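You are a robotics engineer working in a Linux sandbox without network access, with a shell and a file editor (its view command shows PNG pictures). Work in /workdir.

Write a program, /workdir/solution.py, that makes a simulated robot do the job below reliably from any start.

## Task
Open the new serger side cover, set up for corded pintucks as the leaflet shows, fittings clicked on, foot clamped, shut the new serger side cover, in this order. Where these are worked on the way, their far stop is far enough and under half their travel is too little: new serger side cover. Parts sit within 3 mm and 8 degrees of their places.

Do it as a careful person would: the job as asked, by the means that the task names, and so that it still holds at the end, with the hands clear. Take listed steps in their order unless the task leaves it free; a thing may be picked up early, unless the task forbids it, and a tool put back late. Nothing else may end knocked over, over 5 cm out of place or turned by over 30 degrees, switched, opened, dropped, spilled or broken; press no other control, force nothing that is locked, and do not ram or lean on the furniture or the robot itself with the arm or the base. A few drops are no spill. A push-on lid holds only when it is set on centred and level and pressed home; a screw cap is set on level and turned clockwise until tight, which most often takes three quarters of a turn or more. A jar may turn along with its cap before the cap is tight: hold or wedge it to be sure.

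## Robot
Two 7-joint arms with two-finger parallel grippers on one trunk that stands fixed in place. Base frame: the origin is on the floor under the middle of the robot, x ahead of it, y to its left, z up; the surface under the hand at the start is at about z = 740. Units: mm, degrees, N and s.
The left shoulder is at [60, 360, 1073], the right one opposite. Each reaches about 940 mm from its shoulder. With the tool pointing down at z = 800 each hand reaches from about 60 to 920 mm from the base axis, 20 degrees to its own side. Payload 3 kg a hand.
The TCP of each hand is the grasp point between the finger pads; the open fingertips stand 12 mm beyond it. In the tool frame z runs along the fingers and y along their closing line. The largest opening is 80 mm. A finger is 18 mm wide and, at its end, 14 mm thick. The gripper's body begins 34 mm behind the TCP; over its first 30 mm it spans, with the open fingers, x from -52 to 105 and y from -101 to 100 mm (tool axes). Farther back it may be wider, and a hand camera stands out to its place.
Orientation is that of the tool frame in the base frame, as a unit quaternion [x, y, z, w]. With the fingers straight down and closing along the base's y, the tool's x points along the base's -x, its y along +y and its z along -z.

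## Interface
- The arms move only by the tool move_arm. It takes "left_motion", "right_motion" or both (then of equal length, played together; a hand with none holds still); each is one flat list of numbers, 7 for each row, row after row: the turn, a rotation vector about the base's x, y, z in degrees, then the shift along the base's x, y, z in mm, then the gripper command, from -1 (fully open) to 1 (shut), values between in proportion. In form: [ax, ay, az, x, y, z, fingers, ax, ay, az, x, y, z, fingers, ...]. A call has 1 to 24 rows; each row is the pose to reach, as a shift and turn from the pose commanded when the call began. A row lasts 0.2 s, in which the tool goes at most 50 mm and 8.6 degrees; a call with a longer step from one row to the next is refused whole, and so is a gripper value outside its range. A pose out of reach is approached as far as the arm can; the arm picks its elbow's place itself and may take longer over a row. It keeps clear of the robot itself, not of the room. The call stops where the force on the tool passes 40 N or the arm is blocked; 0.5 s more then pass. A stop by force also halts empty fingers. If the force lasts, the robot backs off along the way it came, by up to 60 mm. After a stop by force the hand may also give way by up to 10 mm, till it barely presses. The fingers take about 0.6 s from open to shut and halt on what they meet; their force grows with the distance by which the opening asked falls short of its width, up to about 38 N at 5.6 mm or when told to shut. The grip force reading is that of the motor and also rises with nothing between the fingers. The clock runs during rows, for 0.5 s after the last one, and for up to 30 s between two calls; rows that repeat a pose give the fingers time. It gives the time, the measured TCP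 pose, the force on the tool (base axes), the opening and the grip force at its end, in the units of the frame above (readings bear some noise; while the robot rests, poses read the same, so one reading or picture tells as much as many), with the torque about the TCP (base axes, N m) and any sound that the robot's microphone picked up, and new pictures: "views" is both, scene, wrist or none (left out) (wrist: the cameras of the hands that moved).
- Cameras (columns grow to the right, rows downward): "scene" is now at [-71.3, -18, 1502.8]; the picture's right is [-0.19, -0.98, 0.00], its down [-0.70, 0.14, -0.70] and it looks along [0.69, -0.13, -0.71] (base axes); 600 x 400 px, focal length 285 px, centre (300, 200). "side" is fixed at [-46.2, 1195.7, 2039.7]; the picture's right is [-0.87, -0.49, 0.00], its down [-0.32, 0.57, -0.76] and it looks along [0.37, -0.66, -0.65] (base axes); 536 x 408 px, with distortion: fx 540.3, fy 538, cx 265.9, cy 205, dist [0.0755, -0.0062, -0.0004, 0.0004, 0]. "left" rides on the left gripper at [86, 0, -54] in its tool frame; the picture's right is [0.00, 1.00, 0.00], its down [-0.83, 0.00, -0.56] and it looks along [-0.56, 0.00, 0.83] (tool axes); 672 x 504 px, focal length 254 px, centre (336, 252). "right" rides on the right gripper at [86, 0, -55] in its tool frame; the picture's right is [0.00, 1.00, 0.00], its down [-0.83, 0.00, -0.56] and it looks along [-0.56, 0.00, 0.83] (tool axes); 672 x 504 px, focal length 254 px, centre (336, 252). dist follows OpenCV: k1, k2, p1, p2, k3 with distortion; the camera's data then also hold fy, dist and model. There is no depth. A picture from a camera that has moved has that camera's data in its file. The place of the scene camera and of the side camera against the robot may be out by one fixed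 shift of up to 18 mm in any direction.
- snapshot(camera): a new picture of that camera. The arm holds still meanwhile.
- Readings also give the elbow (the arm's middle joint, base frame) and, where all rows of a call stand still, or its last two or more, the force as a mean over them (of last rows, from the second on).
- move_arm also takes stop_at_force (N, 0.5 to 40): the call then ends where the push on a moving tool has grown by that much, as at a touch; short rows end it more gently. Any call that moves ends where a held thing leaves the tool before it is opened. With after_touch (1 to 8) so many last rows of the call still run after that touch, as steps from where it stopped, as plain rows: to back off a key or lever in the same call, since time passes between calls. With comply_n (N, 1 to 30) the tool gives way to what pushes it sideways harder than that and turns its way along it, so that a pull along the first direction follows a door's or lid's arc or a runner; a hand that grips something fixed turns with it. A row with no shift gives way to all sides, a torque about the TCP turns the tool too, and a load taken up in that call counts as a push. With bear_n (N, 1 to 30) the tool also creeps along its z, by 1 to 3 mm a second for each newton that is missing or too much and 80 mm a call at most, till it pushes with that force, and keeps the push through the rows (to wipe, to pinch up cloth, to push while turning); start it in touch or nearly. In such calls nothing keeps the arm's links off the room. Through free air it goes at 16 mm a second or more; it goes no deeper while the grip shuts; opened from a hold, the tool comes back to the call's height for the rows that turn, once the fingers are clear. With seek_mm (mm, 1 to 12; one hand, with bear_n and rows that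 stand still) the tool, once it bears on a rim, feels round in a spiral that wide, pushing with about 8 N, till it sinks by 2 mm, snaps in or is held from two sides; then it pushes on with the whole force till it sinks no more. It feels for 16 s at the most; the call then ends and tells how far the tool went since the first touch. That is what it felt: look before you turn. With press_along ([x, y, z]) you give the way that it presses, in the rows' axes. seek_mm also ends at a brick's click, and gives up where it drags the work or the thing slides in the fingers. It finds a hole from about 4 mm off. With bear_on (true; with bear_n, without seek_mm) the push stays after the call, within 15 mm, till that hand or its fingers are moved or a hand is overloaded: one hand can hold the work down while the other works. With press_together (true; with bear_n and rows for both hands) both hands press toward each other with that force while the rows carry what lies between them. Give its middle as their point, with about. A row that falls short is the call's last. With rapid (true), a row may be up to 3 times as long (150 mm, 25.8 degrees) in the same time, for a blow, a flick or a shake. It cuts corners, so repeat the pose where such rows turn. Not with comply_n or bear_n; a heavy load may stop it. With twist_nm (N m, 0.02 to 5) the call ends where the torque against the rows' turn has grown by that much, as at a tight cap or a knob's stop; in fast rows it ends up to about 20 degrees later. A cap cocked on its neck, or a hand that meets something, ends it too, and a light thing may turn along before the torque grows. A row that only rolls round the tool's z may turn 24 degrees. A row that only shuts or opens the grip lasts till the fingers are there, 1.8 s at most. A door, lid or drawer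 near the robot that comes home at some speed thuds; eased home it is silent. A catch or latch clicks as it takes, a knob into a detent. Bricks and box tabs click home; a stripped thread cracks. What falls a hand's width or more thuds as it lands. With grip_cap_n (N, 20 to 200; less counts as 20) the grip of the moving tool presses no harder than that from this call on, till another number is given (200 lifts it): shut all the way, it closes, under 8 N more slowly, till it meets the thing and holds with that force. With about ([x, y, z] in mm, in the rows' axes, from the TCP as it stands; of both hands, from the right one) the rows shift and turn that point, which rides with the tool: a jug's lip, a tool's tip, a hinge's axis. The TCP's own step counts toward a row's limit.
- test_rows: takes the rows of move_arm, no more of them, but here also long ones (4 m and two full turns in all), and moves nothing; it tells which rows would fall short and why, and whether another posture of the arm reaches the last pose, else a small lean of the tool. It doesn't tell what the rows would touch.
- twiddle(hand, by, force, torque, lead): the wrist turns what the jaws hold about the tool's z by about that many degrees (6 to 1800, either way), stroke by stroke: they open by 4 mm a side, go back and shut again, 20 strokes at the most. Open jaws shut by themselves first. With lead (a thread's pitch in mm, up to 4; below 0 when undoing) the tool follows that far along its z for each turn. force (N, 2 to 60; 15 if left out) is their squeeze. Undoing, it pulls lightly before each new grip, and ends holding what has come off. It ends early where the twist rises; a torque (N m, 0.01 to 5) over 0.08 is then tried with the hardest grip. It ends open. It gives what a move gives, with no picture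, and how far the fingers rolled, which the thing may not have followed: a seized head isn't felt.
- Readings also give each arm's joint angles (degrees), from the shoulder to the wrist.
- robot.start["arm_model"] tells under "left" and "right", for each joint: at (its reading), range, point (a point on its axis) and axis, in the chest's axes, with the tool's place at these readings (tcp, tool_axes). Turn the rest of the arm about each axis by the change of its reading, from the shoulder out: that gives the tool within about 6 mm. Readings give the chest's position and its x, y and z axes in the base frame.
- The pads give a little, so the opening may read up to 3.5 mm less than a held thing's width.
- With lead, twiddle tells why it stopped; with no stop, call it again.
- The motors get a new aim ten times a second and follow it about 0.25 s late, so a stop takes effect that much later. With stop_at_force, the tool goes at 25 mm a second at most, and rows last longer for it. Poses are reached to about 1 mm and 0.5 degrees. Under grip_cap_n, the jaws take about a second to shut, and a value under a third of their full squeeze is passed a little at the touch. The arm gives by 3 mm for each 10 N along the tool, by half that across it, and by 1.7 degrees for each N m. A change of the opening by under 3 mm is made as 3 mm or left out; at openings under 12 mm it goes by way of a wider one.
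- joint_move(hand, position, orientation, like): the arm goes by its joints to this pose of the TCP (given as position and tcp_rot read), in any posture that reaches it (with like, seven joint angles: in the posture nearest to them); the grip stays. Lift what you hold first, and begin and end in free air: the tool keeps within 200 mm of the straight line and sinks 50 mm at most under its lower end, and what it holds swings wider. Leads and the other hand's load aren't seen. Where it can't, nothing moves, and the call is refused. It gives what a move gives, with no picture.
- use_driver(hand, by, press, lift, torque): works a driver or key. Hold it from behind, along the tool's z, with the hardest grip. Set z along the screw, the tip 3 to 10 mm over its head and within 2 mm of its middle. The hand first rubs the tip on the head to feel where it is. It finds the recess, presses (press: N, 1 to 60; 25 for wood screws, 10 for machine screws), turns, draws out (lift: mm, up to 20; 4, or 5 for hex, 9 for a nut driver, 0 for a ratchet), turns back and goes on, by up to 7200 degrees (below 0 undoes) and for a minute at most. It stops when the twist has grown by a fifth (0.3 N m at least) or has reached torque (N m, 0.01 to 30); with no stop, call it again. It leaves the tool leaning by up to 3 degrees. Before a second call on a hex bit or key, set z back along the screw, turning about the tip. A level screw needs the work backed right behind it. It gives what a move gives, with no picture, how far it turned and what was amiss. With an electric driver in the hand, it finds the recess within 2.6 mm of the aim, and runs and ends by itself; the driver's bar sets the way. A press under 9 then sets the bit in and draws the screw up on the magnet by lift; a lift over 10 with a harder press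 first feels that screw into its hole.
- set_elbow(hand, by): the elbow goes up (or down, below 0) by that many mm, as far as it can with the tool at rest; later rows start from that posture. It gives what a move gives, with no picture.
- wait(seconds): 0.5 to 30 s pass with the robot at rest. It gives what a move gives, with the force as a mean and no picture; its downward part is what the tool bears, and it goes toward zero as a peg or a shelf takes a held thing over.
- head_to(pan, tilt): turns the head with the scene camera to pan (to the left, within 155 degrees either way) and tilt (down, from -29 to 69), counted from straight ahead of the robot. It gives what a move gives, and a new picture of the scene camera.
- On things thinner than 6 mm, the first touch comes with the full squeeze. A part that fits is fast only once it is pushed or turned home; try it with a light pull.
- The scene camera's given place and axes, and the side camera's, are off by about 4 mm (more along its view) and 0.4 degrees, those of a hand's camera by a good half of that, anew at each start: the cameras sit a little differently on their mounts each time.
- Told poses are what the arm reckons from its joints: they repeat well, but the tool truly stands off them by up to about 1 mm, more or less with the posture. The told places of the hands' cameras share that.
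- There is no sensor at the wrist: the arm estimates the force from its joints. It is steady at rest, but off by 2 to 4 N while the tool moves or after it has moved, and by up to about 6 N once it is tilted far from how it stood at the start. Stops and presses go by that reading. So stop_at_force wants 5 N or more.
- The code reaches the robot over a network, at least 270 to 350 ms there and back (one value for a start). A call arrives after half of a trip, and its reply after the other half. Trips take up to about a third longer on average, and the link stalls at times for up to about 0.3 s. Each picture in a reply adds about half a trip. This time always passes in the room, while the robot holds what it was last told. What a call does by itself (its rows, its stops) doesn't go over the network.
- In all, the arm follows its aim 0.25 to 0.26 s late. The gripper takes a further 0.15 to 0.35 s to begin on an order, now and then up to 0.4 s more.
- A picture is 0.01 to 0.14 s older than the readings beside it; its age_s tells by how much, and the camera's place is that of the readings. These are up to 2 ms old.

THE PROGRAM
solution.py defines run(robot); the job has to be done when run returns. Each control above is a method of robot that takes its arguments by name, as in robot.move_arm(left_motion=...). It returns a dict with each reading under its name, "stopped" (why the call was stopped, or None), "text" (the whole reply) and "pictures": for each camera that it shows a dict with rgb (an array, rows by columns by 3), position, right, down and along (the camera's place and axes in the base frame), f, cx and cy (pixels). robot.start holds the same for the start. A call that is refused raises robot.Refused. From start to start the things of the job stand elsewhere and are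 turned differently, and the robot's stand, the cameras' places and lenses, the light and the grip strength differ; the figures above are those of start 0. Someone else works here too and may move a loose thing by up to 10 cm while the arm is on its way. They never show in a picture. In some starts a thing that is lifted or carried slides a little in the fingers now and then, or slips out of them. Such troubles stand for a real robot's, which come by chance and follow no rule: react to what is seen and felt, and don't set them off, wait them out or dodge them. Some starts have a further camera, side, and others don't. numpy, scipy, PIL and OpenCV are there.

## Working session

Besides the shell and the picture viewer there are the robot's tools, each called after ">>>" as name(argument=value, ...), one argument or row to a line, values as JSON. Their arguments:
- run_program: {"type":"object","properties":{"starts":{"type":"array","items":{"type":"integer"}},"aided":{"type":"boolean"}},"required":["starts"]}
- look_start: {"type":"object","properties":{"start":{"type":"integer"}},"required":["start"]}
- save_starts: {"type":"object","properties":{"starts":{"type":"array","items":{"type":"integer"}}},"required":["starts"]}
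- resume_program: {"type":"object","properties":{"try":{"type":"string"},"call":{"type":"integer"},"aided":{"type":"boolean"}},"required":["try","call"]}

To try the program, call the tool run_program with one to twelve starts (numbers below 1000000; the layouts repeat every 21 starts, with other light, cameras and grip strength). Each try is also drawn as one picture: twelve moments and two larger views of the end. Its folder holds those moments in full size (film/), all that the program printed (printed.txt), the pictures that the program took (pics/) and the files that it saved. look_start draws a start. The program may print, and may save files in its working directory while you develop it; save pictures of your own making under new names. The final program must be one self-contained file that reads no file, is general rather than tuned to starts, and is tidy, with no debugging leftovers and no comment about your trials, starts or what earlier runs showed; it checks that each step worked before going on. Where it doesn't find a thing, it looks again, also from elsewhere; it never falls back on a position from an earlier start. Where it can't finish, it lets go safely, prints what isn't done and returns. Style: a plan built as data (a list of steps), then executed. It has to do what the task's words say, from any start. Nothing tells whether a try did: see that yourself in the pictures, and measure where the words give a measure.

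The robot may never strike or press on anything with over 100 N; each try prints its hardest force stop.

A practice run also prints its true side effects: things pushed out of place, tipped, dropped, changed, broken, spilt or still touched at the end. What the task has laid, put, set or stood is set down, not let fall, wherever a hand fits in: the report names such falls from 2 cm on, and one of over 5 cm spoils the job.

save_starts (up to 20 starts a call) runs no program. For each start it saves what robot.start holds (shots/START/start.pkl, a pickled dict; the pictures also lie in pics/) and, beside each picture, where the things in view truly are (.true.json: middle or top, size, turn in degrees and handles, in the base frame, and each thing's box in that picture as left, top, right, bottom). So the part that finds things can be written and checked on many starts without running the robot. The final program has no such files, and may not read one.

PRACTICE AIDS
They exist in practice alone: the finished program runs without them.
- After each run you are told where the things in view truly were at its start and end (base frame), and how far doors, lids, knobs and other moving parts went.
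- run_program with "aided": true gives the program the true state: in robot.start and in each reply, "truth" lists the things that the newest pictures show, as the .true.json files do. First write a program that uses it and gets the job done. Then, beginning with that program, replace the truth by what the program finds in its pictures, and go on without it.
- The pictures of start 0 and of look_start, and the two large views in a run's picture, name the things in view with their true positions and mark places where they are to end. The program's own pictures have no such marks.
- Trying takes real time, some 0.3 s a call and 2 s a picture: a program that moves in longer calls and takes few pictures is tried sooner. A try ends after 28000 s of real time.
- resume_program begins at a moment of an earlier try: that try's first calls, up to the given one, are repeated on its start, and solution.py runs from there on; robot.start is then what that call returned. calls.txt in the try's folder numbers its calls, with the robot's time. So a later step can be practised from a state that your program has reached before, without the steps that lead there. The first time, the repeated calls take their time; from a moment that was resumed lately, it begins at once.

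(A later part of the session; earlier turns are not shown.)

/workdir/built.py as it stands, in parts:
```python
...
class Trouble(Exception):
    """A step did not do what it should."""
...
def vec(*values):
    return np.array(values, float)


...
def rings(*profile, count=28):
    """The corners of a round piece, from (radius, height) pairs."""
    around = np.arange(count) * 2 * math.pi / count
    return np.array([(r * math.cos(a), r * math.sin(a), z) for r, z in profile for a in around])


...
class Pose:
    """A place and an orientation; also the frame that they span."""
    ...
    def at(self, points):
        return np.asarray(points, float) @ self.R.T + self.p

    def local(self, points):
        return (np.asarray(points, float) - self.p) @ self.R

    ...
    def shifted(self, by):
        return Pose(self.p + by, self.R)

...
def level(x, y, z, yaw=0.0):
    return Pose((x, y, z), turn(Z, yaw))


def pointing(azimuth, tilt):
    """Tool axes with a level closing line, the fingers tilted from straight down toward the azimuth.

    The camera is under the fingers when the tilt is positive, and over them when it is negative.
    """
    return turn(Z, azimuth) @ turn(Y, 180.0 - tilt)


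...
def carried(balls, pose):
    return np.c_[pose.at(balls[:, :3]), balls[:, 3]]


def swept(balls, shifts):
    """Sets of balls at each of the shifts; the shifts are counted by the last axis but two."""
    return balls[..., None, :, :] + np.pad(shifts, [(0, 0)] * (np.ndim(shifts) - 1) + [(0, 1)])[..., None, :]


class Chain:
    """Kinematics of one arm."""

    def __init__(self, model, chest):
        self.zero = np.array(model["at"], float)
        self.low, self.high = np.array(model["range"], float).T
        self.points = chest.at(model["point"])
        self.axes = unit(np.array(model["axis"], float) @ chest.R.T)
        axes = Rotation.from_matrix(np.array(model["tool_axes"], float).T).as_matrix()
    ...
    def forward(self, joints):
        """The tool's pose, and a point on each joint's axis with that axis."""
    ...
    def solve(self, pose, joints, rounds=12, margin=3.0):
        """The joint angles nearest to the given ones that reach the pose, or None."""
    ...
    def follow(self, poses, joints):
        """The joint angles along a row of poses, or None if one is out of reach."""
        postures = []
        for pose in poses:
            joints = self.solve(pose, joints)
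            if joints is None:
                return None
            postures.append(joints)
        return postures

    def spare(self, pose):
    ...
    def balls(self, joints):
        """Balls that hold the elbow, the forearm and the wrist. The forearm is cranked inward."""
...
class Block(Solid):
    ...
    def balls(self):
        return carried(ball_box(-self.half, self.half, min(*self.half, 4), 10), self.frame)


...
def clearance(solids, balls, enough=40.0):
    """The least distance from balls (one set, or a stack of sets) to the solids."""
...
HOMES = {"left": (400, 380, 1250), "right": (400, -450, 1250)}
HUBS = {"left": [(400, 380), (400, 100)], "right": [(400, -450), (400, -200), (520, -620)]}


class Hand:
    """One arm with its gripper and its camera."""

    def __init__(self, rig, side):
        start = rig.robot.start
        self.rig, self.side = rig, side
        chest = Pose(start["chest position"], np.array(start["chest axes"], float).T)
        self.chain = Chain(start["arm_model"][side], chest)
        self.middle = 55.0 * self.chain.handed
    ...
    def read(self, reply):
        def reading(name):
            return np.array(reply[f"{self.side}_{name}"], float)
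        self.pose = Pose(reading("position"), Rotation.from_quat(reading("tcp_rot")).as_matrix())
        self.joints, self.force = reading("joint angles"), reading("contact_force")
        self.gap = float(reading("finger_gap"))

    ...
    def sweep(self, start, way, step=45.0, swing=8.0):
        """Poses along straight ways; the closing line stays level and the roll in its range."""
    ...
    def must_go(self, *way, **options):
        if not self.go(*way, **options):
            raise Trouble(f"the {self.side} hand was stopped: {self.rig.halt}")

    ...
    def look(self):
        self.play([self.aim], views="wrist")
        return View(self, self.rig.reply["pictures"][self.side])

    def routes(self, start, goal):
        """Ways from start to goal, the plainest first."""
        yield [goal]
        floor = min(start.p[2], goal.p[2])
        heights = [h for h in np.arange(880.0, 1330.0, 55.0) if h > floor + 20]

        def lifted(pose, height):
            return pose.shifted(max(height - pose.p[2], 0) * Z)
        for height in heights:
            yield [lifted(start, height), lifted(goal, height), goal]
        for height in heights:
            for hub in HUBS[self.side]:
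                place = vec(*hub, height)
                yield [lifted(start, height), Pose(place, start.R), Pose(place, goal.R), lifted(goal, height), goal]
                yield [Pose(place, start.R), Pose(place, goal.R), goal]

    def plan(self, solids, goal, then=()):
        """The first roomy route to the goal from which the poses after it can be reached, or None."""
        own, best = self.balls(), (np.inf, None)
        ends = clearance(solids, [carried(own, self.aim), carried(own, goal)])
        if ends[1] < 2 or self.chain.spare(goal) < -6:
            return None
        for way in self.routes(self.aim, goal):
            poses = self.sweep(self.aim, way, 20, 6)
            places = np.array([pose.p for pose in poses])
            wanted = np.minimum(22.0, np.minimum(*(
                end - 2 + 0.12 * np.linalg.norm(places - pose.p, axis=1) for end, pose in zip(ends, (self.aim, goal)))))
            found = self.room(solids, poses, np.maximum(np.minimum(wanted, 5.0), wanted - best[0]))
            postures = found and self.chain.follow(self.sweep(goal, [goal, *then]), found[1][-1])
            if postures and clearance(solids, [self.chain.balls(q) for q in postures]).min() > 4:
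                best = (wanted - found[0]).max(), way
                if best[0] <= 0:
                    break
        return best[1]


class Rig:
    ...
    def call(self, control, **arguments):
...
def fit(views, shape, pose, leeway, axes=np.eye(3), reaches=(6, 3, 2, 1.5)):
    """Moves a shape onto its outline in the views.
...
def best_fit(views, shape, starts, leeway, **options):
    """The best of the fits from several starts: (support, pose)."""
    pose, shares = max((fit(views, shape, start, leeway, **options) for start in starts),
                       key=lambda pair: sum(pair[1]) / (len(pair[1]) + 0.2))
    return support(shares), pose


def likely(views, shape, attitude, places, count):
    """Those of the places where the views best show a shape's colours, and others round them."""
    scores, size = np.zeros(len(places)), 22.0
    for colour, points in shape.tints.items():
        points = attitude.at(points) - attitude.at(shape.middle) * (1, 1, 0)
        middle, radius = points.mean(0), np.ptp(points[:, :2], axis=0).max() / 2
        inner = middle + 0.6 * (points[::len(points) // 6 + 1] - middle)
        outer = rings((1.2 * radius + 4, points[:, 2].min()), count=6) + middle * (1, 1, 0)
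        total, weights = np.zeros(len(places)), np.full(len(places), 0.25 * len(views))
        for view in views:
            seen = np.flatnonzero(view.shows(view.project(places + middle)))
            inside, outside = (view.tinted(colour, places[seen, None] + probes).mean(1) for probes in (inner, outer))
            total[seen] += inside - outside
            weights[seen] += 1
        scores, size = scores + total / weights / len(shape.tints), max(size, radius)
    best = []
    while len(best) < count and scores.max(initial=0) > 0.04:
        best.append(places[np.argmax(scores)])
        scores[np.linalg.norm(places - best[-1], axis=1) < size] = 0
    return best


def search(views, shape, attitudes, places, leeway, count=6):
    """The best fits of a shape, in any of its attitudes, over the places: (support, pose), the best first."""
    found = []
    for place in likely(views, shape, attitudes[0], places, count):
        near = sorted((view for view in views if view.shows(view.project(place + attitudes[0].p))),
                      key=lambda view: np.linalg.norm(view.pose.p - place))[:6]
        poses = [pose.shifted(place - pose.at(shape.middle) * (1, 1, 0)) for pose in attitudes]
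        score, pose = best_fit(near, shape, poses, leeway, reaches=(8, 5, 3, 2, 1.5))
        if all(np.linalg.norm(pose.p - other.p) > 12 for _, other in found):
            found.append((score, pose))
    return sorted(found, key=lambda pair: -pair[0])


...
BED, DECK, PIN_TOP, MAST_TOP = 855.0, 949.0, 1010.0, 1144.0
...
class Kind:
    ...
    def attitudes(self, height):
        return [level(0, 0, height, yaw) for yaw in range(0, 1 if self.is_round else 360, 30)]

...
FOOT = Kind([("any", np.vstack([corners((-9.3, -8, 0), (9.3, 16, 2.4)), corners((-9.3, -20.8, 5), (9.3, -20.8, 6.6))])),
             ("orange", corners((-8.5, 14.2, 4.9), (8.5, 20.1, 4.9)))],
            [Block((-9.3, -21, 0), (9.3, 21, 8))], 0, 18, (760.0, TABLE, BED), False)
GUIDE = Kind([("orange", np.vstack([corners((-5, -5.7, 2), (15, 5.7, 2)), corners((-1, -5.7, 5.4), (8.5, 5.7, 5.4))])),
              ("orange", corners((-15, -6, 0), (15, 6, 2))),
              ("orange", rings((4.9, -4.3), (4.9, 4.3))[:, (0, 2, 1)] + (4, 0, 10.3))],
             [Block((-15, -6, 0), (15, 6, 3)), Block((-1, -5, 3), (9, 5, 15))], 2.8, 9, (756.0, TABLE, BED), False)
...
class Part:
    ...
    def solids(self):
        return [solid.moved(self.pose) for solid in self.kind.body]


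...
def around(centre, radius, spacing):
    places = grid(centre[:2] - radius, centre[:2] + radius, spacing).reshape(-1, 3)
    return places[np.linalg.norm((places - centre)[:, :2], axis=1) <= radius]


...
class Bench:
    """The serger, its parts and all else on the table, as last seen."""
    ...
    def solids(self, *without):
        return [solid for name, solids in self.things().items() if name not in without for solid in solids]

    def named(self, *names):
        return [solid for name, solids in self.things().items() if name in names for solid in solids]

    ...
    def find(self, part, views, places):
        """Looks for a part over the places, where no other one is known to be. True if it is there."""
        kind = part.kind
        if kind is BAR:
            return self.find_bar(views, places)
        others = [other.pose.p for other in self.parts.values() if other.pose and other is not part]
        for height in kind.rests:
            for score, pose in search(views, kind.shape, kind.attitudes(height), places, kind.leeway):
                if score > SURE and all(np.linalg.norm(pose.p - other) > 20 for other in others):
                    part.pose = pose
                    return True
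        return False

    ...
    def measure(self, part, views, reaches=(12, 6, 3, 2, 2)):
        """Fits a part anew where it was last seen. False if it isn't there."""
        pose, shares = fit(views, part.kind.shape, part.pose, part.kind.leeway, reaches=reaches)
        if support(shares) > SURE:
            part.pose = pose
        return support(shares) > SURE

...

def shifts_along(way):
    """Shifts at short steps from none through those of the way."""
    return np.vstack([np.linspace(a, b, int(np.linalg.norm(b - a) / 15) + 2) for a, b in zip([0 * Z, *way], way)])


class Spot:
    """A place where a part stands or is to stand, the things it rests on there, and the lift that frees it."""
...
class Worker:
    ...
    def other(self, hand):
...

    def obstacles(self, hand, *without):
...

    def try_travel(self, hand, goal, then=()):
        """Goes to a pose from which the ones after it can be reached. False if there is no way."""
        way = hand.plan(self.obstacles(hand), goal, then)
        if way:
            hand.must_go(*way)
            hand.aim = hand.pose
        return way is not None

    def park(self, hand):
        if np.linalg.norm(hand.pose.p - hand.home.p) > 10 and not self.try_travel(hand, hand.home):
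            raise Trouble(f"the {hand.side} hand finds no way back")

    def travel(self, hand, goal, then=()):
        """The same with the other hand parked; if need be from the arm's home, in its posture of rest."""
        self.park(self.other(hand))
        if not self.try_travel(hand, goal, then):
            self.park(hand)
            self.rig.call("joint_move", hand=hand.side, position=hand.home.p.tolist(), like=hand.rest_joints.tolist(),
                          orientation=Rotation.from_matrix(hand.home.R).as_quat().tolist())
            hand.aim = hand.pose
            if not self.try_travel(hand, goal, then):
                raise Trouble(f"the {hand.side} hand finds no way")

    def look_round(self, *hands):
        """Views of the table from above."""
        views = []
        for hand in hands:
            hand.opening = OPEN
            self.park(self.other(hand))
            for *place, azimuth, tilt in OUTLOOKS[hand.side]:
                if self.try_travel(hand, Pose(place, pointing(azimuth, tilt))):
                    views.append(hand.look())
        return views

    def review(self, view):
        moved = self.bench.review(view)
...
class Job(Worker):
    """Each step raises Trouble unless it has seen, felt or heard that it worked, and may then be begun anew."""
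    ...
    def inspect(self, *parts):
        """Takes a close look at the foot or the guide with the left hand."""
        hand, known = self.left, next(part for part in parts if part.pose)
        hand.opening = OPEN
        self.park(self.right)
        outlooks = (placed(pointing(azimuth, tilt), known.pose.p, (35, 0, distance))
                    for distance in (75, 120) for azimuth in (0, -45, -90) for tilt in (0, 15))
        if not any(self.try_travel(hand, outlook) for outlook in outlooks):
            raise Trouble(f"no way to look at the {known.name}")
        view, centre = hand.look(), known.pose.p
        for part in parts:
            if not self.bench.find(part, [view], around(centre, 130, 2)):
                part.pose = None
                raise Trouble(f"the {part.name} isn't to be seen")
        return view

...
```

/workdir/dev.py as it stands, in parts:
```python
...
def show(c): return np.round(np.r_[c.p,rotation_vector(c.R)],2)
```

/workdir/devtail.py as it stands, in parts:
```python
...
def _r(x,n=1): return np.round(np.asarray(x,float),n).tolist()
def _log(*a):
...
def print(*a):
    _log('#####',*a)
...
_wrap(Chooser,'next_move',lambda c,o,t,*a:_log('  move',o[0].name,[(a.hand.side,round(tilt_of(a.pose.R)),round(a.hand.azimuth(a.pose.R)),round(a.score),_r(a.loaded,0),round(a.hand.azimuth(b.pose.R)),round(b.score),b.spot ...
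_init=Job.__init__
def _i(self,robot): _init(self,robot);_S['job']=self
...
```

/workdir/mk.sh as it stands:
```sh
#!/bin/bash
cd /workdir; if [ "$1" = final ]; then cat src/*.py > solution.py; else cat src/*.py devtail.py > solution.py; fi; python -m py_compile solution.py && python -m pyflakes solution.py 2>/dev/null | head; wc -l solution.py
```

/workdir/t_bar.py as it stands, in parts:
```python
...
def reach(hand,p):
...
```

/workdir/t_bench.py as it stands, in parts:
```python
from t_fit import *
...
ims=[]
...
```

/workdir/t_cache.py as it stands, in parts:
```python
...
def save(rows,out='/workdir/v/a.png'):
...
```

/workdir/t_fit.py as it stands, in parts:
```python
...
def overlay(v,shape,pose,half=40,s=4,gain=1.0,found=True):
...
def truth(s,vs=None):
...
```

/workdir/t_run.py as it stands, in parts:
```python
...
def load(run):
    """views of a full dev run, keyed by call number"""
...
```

View /workdir/v/a.png

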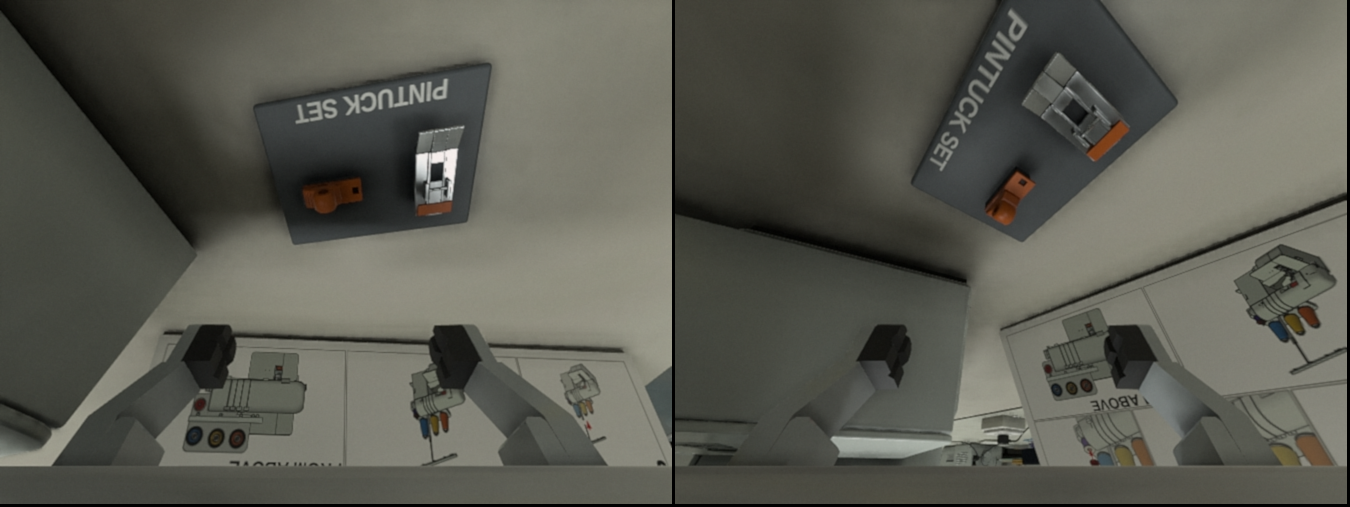

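```bash
cd /workdir && export OMP_NUM_THREADS=1; python - <<'E'
from t_run import *
rig,V,F,s=load('028')
T=dict(truth(s))
rows=[]
for n in (29,57):
    v=V[n]
    p,sh=fit([v],FOOT.shape,T['foot'],FOOT.leeway,reaches=(8,5,3,2,1.5));print(show(p),show(T['foot']),sh)
    q,sh=fit([v],GUIDE.shape,T['guide'],GUIDE.leeway,reaches=(8,5,3,2,1.5));print(show(q),show(T['guide']),sh)
    rows.append([overlay(v,FOOT.shape,T['foot'],65,4),overlay(v,FOOT.shape,p,65,4),overlay(v,GUIDE.shape,q,45,5)])
    pl=around(T['guide'].p,130,2)
    print(np.round(likely([v],FOOT.shape,level(0,0,760),pl,6)))
    print([(round(a,2),show(b)) for a,b in search([v],FOOT.shape,FOOT.attitudes(760),pl,FOOT.leeway)])
save(rows)
E
```

```text
[592.89 250.2  760.     0.     0.   -81.59] [593. 250. 760.   0.   0. -81.] [np.float64(0.8482758620689655)]
[604.82 200.   756.     0.     0.   -81.48] [605. 200. 756.   0.   0. -81.] [np.float64(1.0)]
[[601. 202.   0.]
 [603. 250.   0.]]
[(0.43, array([626.57, 255.53, 760.  ,   0.  ,   0.  ,  99.14])), (0.35, array([603.59, 182.88, 760.  ,   0.  ,   0.  ,  -2.4 ]))]
[593.1  250.75 760.     0.     0.   -81.27] [593. 250. 760.   0.   0. -81.] [np.float64(0.9668508287292817)]
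[605.03 200.08 756.     0.     0.   -81.82] [605. 200. 756.   0.   0. -81.] [np.float64(0.8928571428571429)]
[[599. 210.   0.]
 [603. 250.   0.]
 [605. 188.   0.]]
[(0.41, array([589.18, 189.04, 760.  ,   0.  ,   0.  , -86.35])), (0.39, array([585.07, 249.4 , 760.  ,   0.  ,   0.  , -80.58])), (0.3, array([582.59, 201.71, 760.  ,   0.  ,   0.  , -61.45]))]
```

View /workdir/v/a.png

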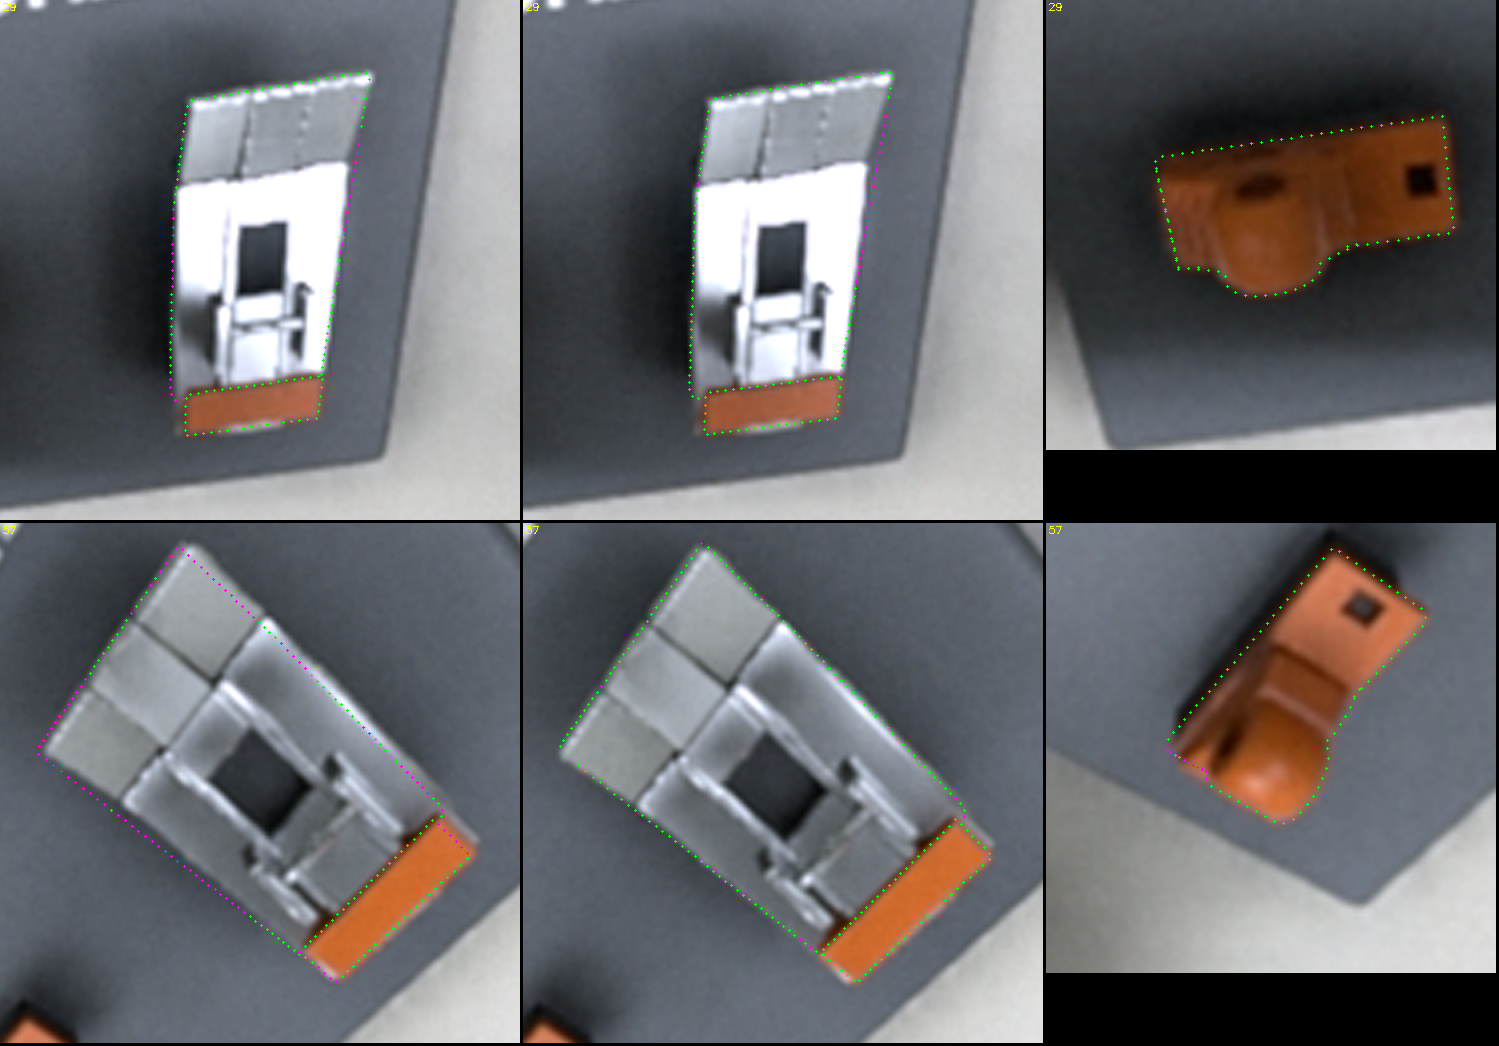

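```bash
cd /workdir && export OMP_NUM_THREADS=1; python - <<'E'
from t_run import *
rig,V,F,s=load('028')
h=rig.left
print(h.chain.low,h.chain.high,np.round(h.rest_joints))
b=Bench();b.serger=F
h.joints=vec(6,-39,-6,128,-4,90,1);h.aim=h.pose=h.home;h.gap=h.opening=80
g=Pose(F.at((132.4,79.3,837.5)),pointing(-45,15))
way=h.plan(b.solids(),g);print([show(w) for w in way])
poses=sum([h.sweep(a,[c],25)+[c] for a,c in zip((h.aim,*way),way)],[])
Q=h.chain.follow(poses,h.joints)
for p,q in list(zip(poses,Q))[::2]: print(np.round(F.local(p.p)),np.round(q),np.round(h.chain.forward(q)[1][3]),round(float(clearance(b.solids(),h.chain.balls(q),99.))))
q=vec(60,30,-41,127,62,28,-75);print(np.round(h.chain.forward(q)[1][3]),clearance(b.solids(),h.chain.balls(q),99.))
E
ls runs/028_start0 runs/028_start0/film; cat runs/028_start0/printed.txt | head
```

```text
[-164.  -99. -164.    6. -164.  -33. -209.] [164.  99. 164. 174. 164. 179. 119.] [  6. -39.  -6. 128.  -4.  91.   1.]
[array([400., 380., 880.,   0., 180.,   0.]), array([400.  , 380.  , 880.  ,  63.5 , 153.31,  -8.36]), array([615.17, 189.89, 837.5 ,  63.5 , 153.31,  -8.36])]
[  -5.  332. 1225.] [  6. -40.  -6. 132.  -4.  87.   1.] [ -76.  383. 1369.] 99
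[  -5.  332. 1176.] [  6. -40.  -7. 140.  -4.  80.   1.] [ -81.  384. 1367.] 99
[  -5.  332. 1127.] [  5. -40.  -7. 147.  -5.  73.   1.] [ -79.  384. 1368.] 99
[  -5.  332. 1077.] [  5. -38.  -8. 153.  -5.  65.   1.] [ -71.  383. 1371.] 99
[  -5.  332. 1028.] [  5. -35.  -9. 158.  -6.  57.   1.] [ -54.  382. 1378.] 99
[ -5. 332. 979.] [  5. -30.  -9. 163.  -6.  47.   1.] [ -25.  381. 1388.] 99
[ -5. 332. 929.] [  5. -22. -10. 166.  -6.  36.   1.] [  18.  379. 1396.] 99
[ -5. 332. 880.] [  6. -12. -11. 167.  -5.  25.   0.] [  74.  374. 1399.] 99
[ -5. 332. 880.] [  7. -13. -13. 168.  -6.  22.  -7.] [  70.  377. 1399.] 99
[ -5. 332. 880.] [ 13. -14. -19. 171.  -4.  16. -26.] [  66.  387. 1399.] 99
[ -5. 332. 880.] [ 42. -21. -61. 171. -33.  15. -24.] [  53.  465. 1382.] 99
[ -5. 332. 880.] [ 46. -23. -67. 171. -33.  14. -34.] [  48.  482. 1376.] 99
[ 18. 290. 873.] [ 66. -17. -77. 166. -23.  10. -34.] [ 104.  460. 1381.] 99
[ 41. 248. 866.] [ 95. -13. -97. 160. -12.   8. -37.] [ 149.  433. 1379.] 99
[ 64. 205. 859.] [ 125.  -14. -122.  153.  -12.    8.  -32.] [ 186.  418. 1369.] 99
[ 87. 163. 852.] [ 143.  -19. -137.  146.  -17.   10.  -25.] [ 220.  410. 1354.] 99
[110. 121. 845.] [ 154.  -24. -144.  138.  -21.   12.  -19.] [ 250.  399. 1336.] 94
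[132.  79. 838.] [ 161.  -29. -148.  129.  -24.   15.  -15.] [ 278.  389. 1315.] 59
[ 213.  204. 1316.] -8.629374599667521
runs/028_start0:
calls.txt
film
film.png
log.txt
pics
printed.txt
solution.py
views.pkl

runs/028_start0/film:
00_0s.png
01_12s.png
02_25s.png
03_36s.png
04_47s.png
05_80s.png
06_101s.png
07_115s.png
08_131s.png
09_151s.png
10_171s.png
11_181s.png
[29] trouble: lay the foot ready on the needle plate: the foot isn't to be seen
[59] trouble: lay the foot ready on the needle plate: the left hand finds no way
[61] trouble: lay the foot ready on the needle plate: the left hand was stopped: stopped in row 12 (left hand): the arm was blocked; the commanded pose is now the measured one
[61] trouble: lay the foot ready on the needle plate: no way to look at the guide
[61] trouble: lay the foot ready on the needle plate: no way to look at the guide
[61] not done: lay the foot ready on the needle plate; stand the guide ready, clear of the cover; open the side cover; slide the foot under the presser bar; clamp the foot with the lever; click the guide into its pocket; put a cone holder on the middle pin; put a cone holder on the left pin; put a cone holder on the right pin; put the yellow cone on the middle pin; put the orange cone on the left pin; put the blue cone on the right pin; put the cord reel on the front pin; click the cap on over the reel; stand the thread bar in the mast; turn the bar's long arm to the left and click it home; shut the side cover; take the hands clear
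calls 61 cpu 51
```

```bash
cd /workdir && python - <<'E'
import re
def sub(f,a,b,n=1):
    s=open(f).read();assert s.count(a)>=1,(f,a);open(f,'w').write(s.replace(a,b) if n==0 else s.replace(a,b,n))
open('ed.py','w').write('''def sub(f,a,b):
    f='/workdir/'+(f if f.endswith('.py') else [x for x in __import__('glob').glob('/workdir/src/'+f+'*')][0][9:])
    s=open(f).read();assert s.count(a)==1,(f,s.count(a),a);open(f,'w').write(s.replace(a,b))
def between(f,a,b,new):
    """replace from the start of a up to (not including) b"""
    f='/workdir/'+(f if f.endswith('.py') else [x for x in __import__('glob').glob('/workdir/src/'+f+'*')][0][9:])
    s=open(f).read();assert s.count(a)==1,(f,s.count(a),a);i=s.index(a);j=s.index(b,i+1) if b else len(s);open(f,'w').write(s[:i]+new+s[j:])
''')
from ed import *
sub('f_fit','''        best.append(places[np.argmax(scores)])
        scores[np.linalg.norm(places - best[-1], axis=1) < size] = 0
''','''        near = np.linalg.norm(places - places[np.argmax(scores)], axis=1) < size
        best.append(np.average(places, axis=0, weights=near * np.maximum(scores - 0.6 * scores.max(), 0)))
        scores[near] = 0
''')
sub('f_fit','''        poses = [pose.shifted(place - pose.at(shape.middle) * (1, 1, 0)) for pose in attitudes]
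        score, pose = best_fit(near, shape, poses, leeway, reaches=(8, 5, 3, 2, 1.5))
''','''        poses = [pose.shifted(place - pose.at(shape.middle) * (1, 1, 0)) for pose in attitudes]
        close = any(np.linalg.norm(view.pose.p - poses[0].p) < 250 for view in near)
        score, pose = best_fit(near, shape, poses, leeway, reaches=(14,) * close + (8, 5, 3, 2, 1.5))
''')
sub('h_bench','''        for height in kind.rests:
            for score, pose in search(views, kind.shape, kind.attitudes(height), places, kind.leeway):
''','''        on_bed = clearance(self.named("bed"), np.c_[places + (BED - 20) * Z, 0 * places[:, 0]][:, None]) < 0
        for height in kind.rests:
            spots = places[on_bed == (height == BED)]
            for score, pose in search(views, kind.shape, kind.attitudes(height), spots, kind.leeway):
''')
sub('k_job','''            if not self.bench.find(part, [view], around(centre, 130, 2)):
''','''            if not (part.pose and self.bench.measure(part, [view]) or self.bench.find(part, [view], around(centre, 130, 2))):
''')
# routes
sub('i_stance','''def shifts_along(way):
    """Shifts at short steps from none through those of the way."""
    return np.vstack([np.linspace(a, b, int(np.linalg.norm(b - a) / 15) + 2) for a, b in zip([0 * Z, *way], way)])


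''','')
sub('b_body','''class Chain:''','''def shifts_along(way):
    """Shifts at short steps from none through those of the way."""
    return np.vstack([np.linspace(a, b, int(np.linalg.norm(b - a) / 15) + 2) for a, b in zip([0 * Z, *way], way)])


class Chain:''')
sub('b_body','''        """The joint angles along a row of poses, or None if one is out of reach."""
        postures = []
        for pose in poses:
            joints = self.solve(pose, joints)
            if joints is None:
                return None
            postures.append(joints)
        return postures
''','''        """The joint angles along a row of poses; None if one is out of reach or swings the shoulder round."""
        postures = [joints]
        for pose in poses:
            joints = self.solve(pose, joints)
            if joints is None or joints[3] > 166 or np.abs(joints - postures[-1])[[0, 2]].min() > 7:
                return None
            postures.append(joints)
        return postures[1:]
''')
between('d_hand','''    def routes(self, start, goal):''','''    def plan(''','''    def way_up(self, solids, pose):
        """The shift aside after which the hand best rises from a pose."""
        own = carried(self.balls(), pose)

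        def merit(aside):
            shifts = shifts_along([aside, aside + 200 * Z])
            room = clearance(solids, swept(own, shifts))
            return min(0, (room - wanted_room(room[0], shifts)).min()) - 0.02 * np.linalg.norm(aside)
        return max([0 * Z, *rings((30, 10), (70, 20), (130, 30), count=8)], key=merit)

    def routes(self, solids, start, goal):
        """Ways from start to goal, the plainest first."""
        yield [goal]
        heights = [h for h in np.arange(880.0, 1330.0, 55.0) if h > min(start.p[2], goal.p[2]) + 20]
        ends = [[pose.shifted(self.way_up(solids, pose)) for pose in (start, goal)], (start, goal)]

        def lifted(pose, height):
            return pose.shifted(max(height - pose.p[2], 0) * Z)
        for height, (first, last) in itertools.product(heights, ends):
            yield [first, lifted(first, height), lifted(last, height), last, goal]
        first, last = ends[0]
        for height, hub in itertools.product(heights, HUBS[self.side]):
            turning = [Pose((*hub, height), pose.R) for pose in (start, goal)]
            yield [first, lifted(first, height), *turning, lifted(last, height), last, goal]
            yield [first, *turning, last, goal]

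''')
between('d_hand','''        for way in self.routes(self.aim, goal):''','''            found = self.room(''','''        for way in self.routes(solids, self.aim, goal):
            way = [b for a, b in zip([self.aim, *way], way) if not np.allclose(np.c_[a.p, a.R], np.c_[b.p, b.R])] or [goal]
            poses = self.sweep(self.aim, way, 20, 6)
            places = np.array([pose.p for pose in poses])
            wanted = np.minimum(wanted_room(ends[0], places - self.aim.p), wanted_room(ends[1], places - goal.p))
''')
sub('d_hand','''class Hand:''','''def wanted_room(at_end, shifts):
    """The clearance to keep on a way, at shifts from one of its ends."""
    return np.minimum(22.0, at_end - 2 + 0.12 * np.linalg.norm(shifts, axis=-1))


class Hand:''')
sub('d_hand','''"left": [(400, 380), (400, 100)], "right": [(400, -450), (400, -200), (520, -620)]}''','''"left": [(480, 380), (420, 100)], "right": [(480, -450), (420, -150), (520, -620)]}''')
between('j_work','''    def try_travel(''','''    def look_round(''','''    def try_travel(self, hand, goal, then=()):
        """Goes to a pose from which the ones after it can be reached. False if there is no way."""
        solids = self.obstacles(hand)
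        way = hand.plan(solids, goal, then)
        for k, pose in enumerate(way or ()):
            if k and not hand.room(solids, hand.sweep(hand.aim, way[k:], 20, 6), -1):
                return False
            hand.must_go(pose)
        hand.aim = hand.pose
        return way is not None

    def park(self, hand):
        """Brings a hand home, with the arm in its posture of rest."""
        if np.linalg.norm(hand.pose.p - hand.home.p) > 10 and not self.try_travel(hand, hand.home):
            raise Trouble(f"the {hand.side} hand finds no way back")
        if np.abs(hand.joints - hand.rest_joints).max() > 12:
            self.rig.call("joint_move", hand=hand.side, position=hand.home.p.tolist(), like=hand.rest_joints.tolist(),
                          orientation=Rotation.from_matrix(hand.home.R).as_quat().tolist())
            hand.aim = hand.pose

    def travel(self, hand, goal, then=()):
        """The same as try_travel with the other hand parked; if need be from the arm's home."""
        self.park(self.other(hand))
        if not self.try_travel(hand, goal, then):
            self.park(hand)
            if not self.try_travel(hand, goal, then):
                raise Trouble(f"the {hand.side} hand finds no way")

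''')
sub('j_work','''                    views.append(hand.look())
        return views
''','''                    views.append(hand.look())
            self.park(hand)
        return views
''')
sub('devtail.py','''_init=Job.__init__''','''_play=Hand.play
def _p(h,poses,**k):
    q=h.joints;q0=q
    for p in poses:
        q=h.chain.solve(p,q)
        if q is None: break
    o=_play(h,poses,**k)
    if o and (q is None or np.abs(q-h.joints).max()>4): _log('  JOINTS',h.side,len(poses),_r(q0,0),'->',_r(h.joints,0),'model',q is not None and _r(q,0))
    return o
Hand.play=_p
_init=Job.__init__''')
E
export OMP_NUM_THREADS=1; python - <<'E'
from t_run import *
import time
rig,V,F,s=load('028')
T=dict(truth(s))
for n in (29,57):
    pl=around(T['guide'].p,130,2)
    print([(round(a,2),show(b)) for a,b in search([V[n]],FOOT.shape,FOOT.attitudes(760),pl,FOOT.leeway)])
h=rig.left
b=Bench();b.serger=F
h.joints=vec(6,-39,-6,128,-4,90,1);h.aim=h.pose=h.home;h.gap=h.opening=80
for g in (Pose(F.at((132.4,79.3,837.5)),pointing(-45,15)),Pose(F.at((159,80,831)),pointing(0,0))):
    t=time.time();way=h.plan(b.solids(),g);print([show(w) for w in way],time.time()-t)
    print(np.round(h.chain.follow(h.sweep(h.aim,way),h.joints)[-1]))
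E
python t_bench.py 2>&1 | tail -12 | cut -c1-250
```

```text
[(0.84, array([592.89, 250.2 , 760.  ,   0.  ,   0.  , -81.59])), (0.38, array([603.73, 180.43, 760.  ,   0.  ,   0.  ,  -1.53]))]
[(0.43, array([626.98, 255.74, 760.  ,   0.  ,   0.  ,  98.41])), (0.4, array([589.15, 189.04, 760.  ,   0.  ,   0.  , -86.24]))]
0 [] [ 0.2 -0.2] 19.94 gui 0.2/-3 100, foo 0.4/0 94, ree 0.6 92, cap 1.3 100, bar 2.0/1 84, sta 0.3/0 84, hol 0.6 100, hol 0.8 99, hol 1.2 86, ora 1.3 89, yel 1.2 94, blu 1.6 97 14s 2s
13 [] [-0.1  0.6] 20.04 gui 0.5/0 98, foo 0.7/-1 92, ree 0.5 88, cap 0.7 100, bar 2.3/-0 95, sta 2.0/-1 90, hol 0.6 99, hol 0.7 100, hol 0.9 98, ora 0.8 92, yel 0.6 93, blu 0.9 91 16s 2s
1 [] [-0.8  0.6] 20.07 gui 1.1/0 100, foo 0.5/0 97, ree 1.2 87, cap 0.3 96, bar 1.8/0 88, sta 2.1/-0 92, hol 1.4 98, hol 1.3 100, hol 0.8 93, ora 0.6 76, yel 0.7 88, blu 0.9 86 13s 2s
2 ['foot'] [0.  0.4] 20.05 gui 1.0/0 99, ree 1.0 90, cap 0.4 100, bar 0.6/-0 95, sta 0.9/0 96, hol 0.3 100, hol 0.3 98, hol 0.4 98, ora 0.6 92, yel 0.6 94, blu 1.3 80 14s 2s
4 [] [ 0.3 -1.2] 19.89 gui 1.1/0 100, foo 1.0/-0 98, ree 1.4 88, cap 2.5 100, bar 2.2/-0 90, sta 2.1/-0 95, hol 1.3 100, hol 1.6 99, hol 1.8 77, ora 2.5 91, yel 1.8 93, blu 1.3 93 13s 2s
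6 [] [-1.   0.3] 20.01 gui 1.6/-0 100, foo 1.6/0 98, ree 1.3 89, cap 1.4 99, bar 1.1/1 88, sta 1.8/-180 84, hol 0.9 100, hol 1.8 99, hol 1.7 99, ora 1.6 95, yel 1.0 90, blu 0.6 83 13s 2s
9 [] [-0.5 -0.1] 19.98 gui 1.5/-4 100, foo 1.4/-1 92, ree 0.3 88, cap 0.3 100, bar 0.4/-0 86, sta 0.5/1 90, hol 0.9 100, hol 0.3 99, hol 0.3 91, ora 1.4 83, yel 0.5 93, blu 1.1 82 12s 2s
15 [] [0.1 0.9] 19.97 gui 1.1/-2 100, foo 1.0/0 97, ree 0.8 89, cap 1.2 100, bar 1.0/-1 94, sta 1.9/0 96, hol 0.8 100, hol 1.2 99, hol 0.6 97, ora 0.3 86, yel 0.8 93, blu 1.1 82 13s 2s
17 [] [ 0.3 -0.3] 19.92 gui 1.6/0 100, foo 1.2/1 92, ree 1.1 85, cap 1.5 96, bar 2.0/0 88, sta 1.8/0 88, hol 1.3 100, hol 1.1 100, hol 1.0 99, ora 0.8 93, yel 1.0 88, blu 1.4 81 12s 2s
19 [] [ 0.3 -0.3] 20.03 gui 1.0/-1 100, foo 0.2/0 98, ree 1.2 85, cap 0.7 100, bar 0.2/0 90, sta 0.6/-0 86, hol 1.3 100, hol 0.5 100, hol 1.2 96, ora 1.0 93, yel 1.9 98, blu 1.3 93 13s 2sTraceback (most recent call last):
  File "<stdin>", line 12, in <module>
TypeError: 'NoneType' object is not iterable
```

```bash
cd /workdir && export OMP_NUM_THREADS=1; python - <<'E'
from t_run import *
import time
rig,V,F,s=load('028')
T=dict(truth(s));v=V[57]
pl=around(T['guide'].p,130,2)
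L=likely([v],FOOT.shape,level(0,0,760),pl,6);print(np.round(L,1),T['foot'].at(FOOT.shape.middle))
for yaw in (-120,-90,-81,-60):
  for re in ((14,8,5,3,2,1.5),(14,14,8,8,5,3,2,1.5)):
    p=level(0,0,760,yaw);p=p.shifted(L[1]-p.at(FOOT.shape.middle)*(1,1,0))
    q,sh=fit([v],FOOT.shape,p,FOOT.leeway,reaches=re);print(yaw,show(q),sh)
h=rig.left
b=Bench();b.serger=F
h.joints=vec(6,-39,-6,128,-4,90,1);h.aim=h.pose=h.home;h.gap=h.opening=80
g=Pose(F.at((132.4,79.3,837.5)),pointing(-45,15))
S=b.solids();print(h.way_up(S,g))
for way in list(h.routes(S,h.aim,g))[:16]:
    poses=h.sweep(h.aim,way,20,6)
    room=clearance(S,[carried(h.balls(),p) for p in poses]);Q=h.chain.follow(poses,h.joints)
    print(len(way),round(way[-3].p[2]) if len(way)>2 else '',room.min().round(1),room[-1].round(1),Q and (np.round(Q[-1]),clearance(S,[h.chain.balls(q) for q in Q]).min().round(1)))
E
```

```text
[[602.6 200.4   0. ]
 [609.9 253.3   0. ]
 [614.3 192.7   0. ]] [609.93885504 252.68285108 760.        ]
-120 [ 593.78  261.02  760.      0.      0.   -114.66] [np.float64(0.1568627450980392)]
-120 [ 594.42  260.41  760.      0.      0.   -113.55] [np.float64(0.18811881188118812)]
-90 [592.9  254.36 760.     0.     0.   -89.91] [np.float64(0.3422459893048128)]
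-90 [592.86 254.43 760.     0.     0.   -89.51] [np.float64(0.37433155080213903)]
-81 [593.1  250.75 760.     0.     0.   -81.24] [np.float64(0.9723756906077348)]
-81 [593.1  250.75 760.     0.     0.   -81.22] [np.float64(0.9723756906077348)]
-60 [595.26 245.08 760.     0.     0.   -60.69] [np.float64(0.26436781609195403)]
-60 [595.48 245.22 760.     0.     0.   -60.8 ] [np.float64(0.27011494252873564)]
[1.8369702e-15 3.0000000e+01 1.0000000e+01]
1  6.4 6.4 (array([ 16.,  24.,   3., 129.,  23.,  15., -49.]), np.float64(-3.1))
5 880 6.4 6.4 (array([ 19.,  24.,  -1., 128.,  27.,  15., -52.]), np.float64(-6.9))
5 880 0.5 6.4 (array([ 17.,  24.,   2., 129.,  24.,  15., -50.]), np.float64(-4.1))
5 935 6.4 6.4 (array([ 20.,  24.,  -2., 128.,  28.,  16., -53.]), np.float64(-7.8))
5 935 0.5 6.4 (array([ 18.,  24.,   1., 129.,  25.,  15., -51.]), np.float64(-5.0))
5 990 6.4 6.4 (array([ 21.,  24.,  -2., 128.,  29.,  16., -53.]), np.float64(-8.2))
5 990 0.5 6.4 (array([ 18.,  24.,   0., 129.,  26.,  15., -51.]), np.float64(-5.5))
5 1045 6.4 6.4 (array([ 21.,  24.,  -2., 128.,  29.,  16., -53.]), np.float64(-8.3))
5 1045 0.5 6.4 (array([ 18.,  24.,   0., 129.,  26.,  15., -51.]), np.float64(-5.6))
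5 1100 6.4 6.4 (array([ 21.,  24.,  -2., 128.,  29.,  16., -53.]), np.float64(-8.2))
5 1100 0.5 6.4 (array([ 18.,  24.,   0., 129.,  26.,  15., -51.]), np.float64(-5.5))
5 1155 6.4 6.4 (array([ 21.,  24.,  -2., 128.,  29.,  16., -53.]), np.float64(-8.0))
5 1155 0.5 6.4 (array([ 18.,  24.,   0., 129.,  26.,  15., -51.]), np.float64(-5.3))
5 1210 6.4 6.4 (array([ 20.,  24.,  -2., 128.,  28.,  16., -53.]), np.float64(-7.7))
5 1210 0.5 6.4 (array([ 18.,  24.,   1., 129.,  25.,  15., -51.]), np.float64(-5.0))
5 1265 6.4 6.4 (array([ 20.,  24.,  -1., 128.,  28.,  15., -52.]), np.float64(-7.3))
```

```bash
cd /workdir && python - <<'E'
from ed import *
sub('f_fit','''        poses = [pose.shifted(place - pose.at(shape.middle) * (1, 1, 0)) for pose in attitudes]
        close = any(np.linalg.norm(view.pose.p - poses[0].p) < 250 for view in near)
        score, pose = best_fit(near, shape, poses, leeway, reaches=(14,) * close + (8, 5, 3, 2, 1.5))
''','''        close = any(np.linalg.norm(view.pose.p - place - attitudes[0].p) < 250 for view in near)
        poses = [level(0, 0, 0, yaw) @ pose for pose in attitudes for yaw in ((-10, 0, 10) if close and leeway[5] else (0,))]
        poses = [pose.shifted(place - pose.at(shape.middle) * (1, 1, 0)) for pose in poses]
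        score, pose = best_fit(near, shape, poses, leeway, reaches=(8, 5, 3, 2, 1.5))
''')
E
export OMP_NUM_THREADS=1; python - <<'E'
from t_run import *
import time
rig,V,F,s=load('028')
T=dict(truth(s))
for n in (29,57):
    pl=around(T['guide'].p,130,2)
    print([(round(a,2),show(b)) for a,b in search([V[n]],FOOT.shape,FOOT.attitudes(760),pl,FOOT.leeway)][:2])
h=rig.left
b=Bench();b.serger=F
h.joints=vec(6,-39,-6,128,-4,90,1);h.aim=h.pose=h.home;h.gap=h.opening=80
for g in (Pose(F.at((159,80,831)),pointing(0,0)),):
    t=time.time();way=h.plan(b.solids(),g);print([show(w) for w in way],time.time()-t)
    print(np.round(h.chain.follow(h.sweep(h.aim,way),h.joints)[-1]))
E
./mk.sh
```

```text
[(0.85, array([592.89, 250.21, 760.  ,   0.  ,   0.  , -81.59])), (0.38, array([603.69, 180.48, 760.  ,   0.  ,   0.  ,  -1.79]))]
[(0.97, array([593.1 , 250.75, 760.  ,   0.  ,   0.  , -81.23])), (0.4, array([593.34, 189.71, 760.  ,   0.  ,   0.  , -86.28]))]
1942 solution.pyTraceback (most recent call last):
  File "<stdin>", line 12, in <module>
TypeError: 'NoneType' object is not iterable
```

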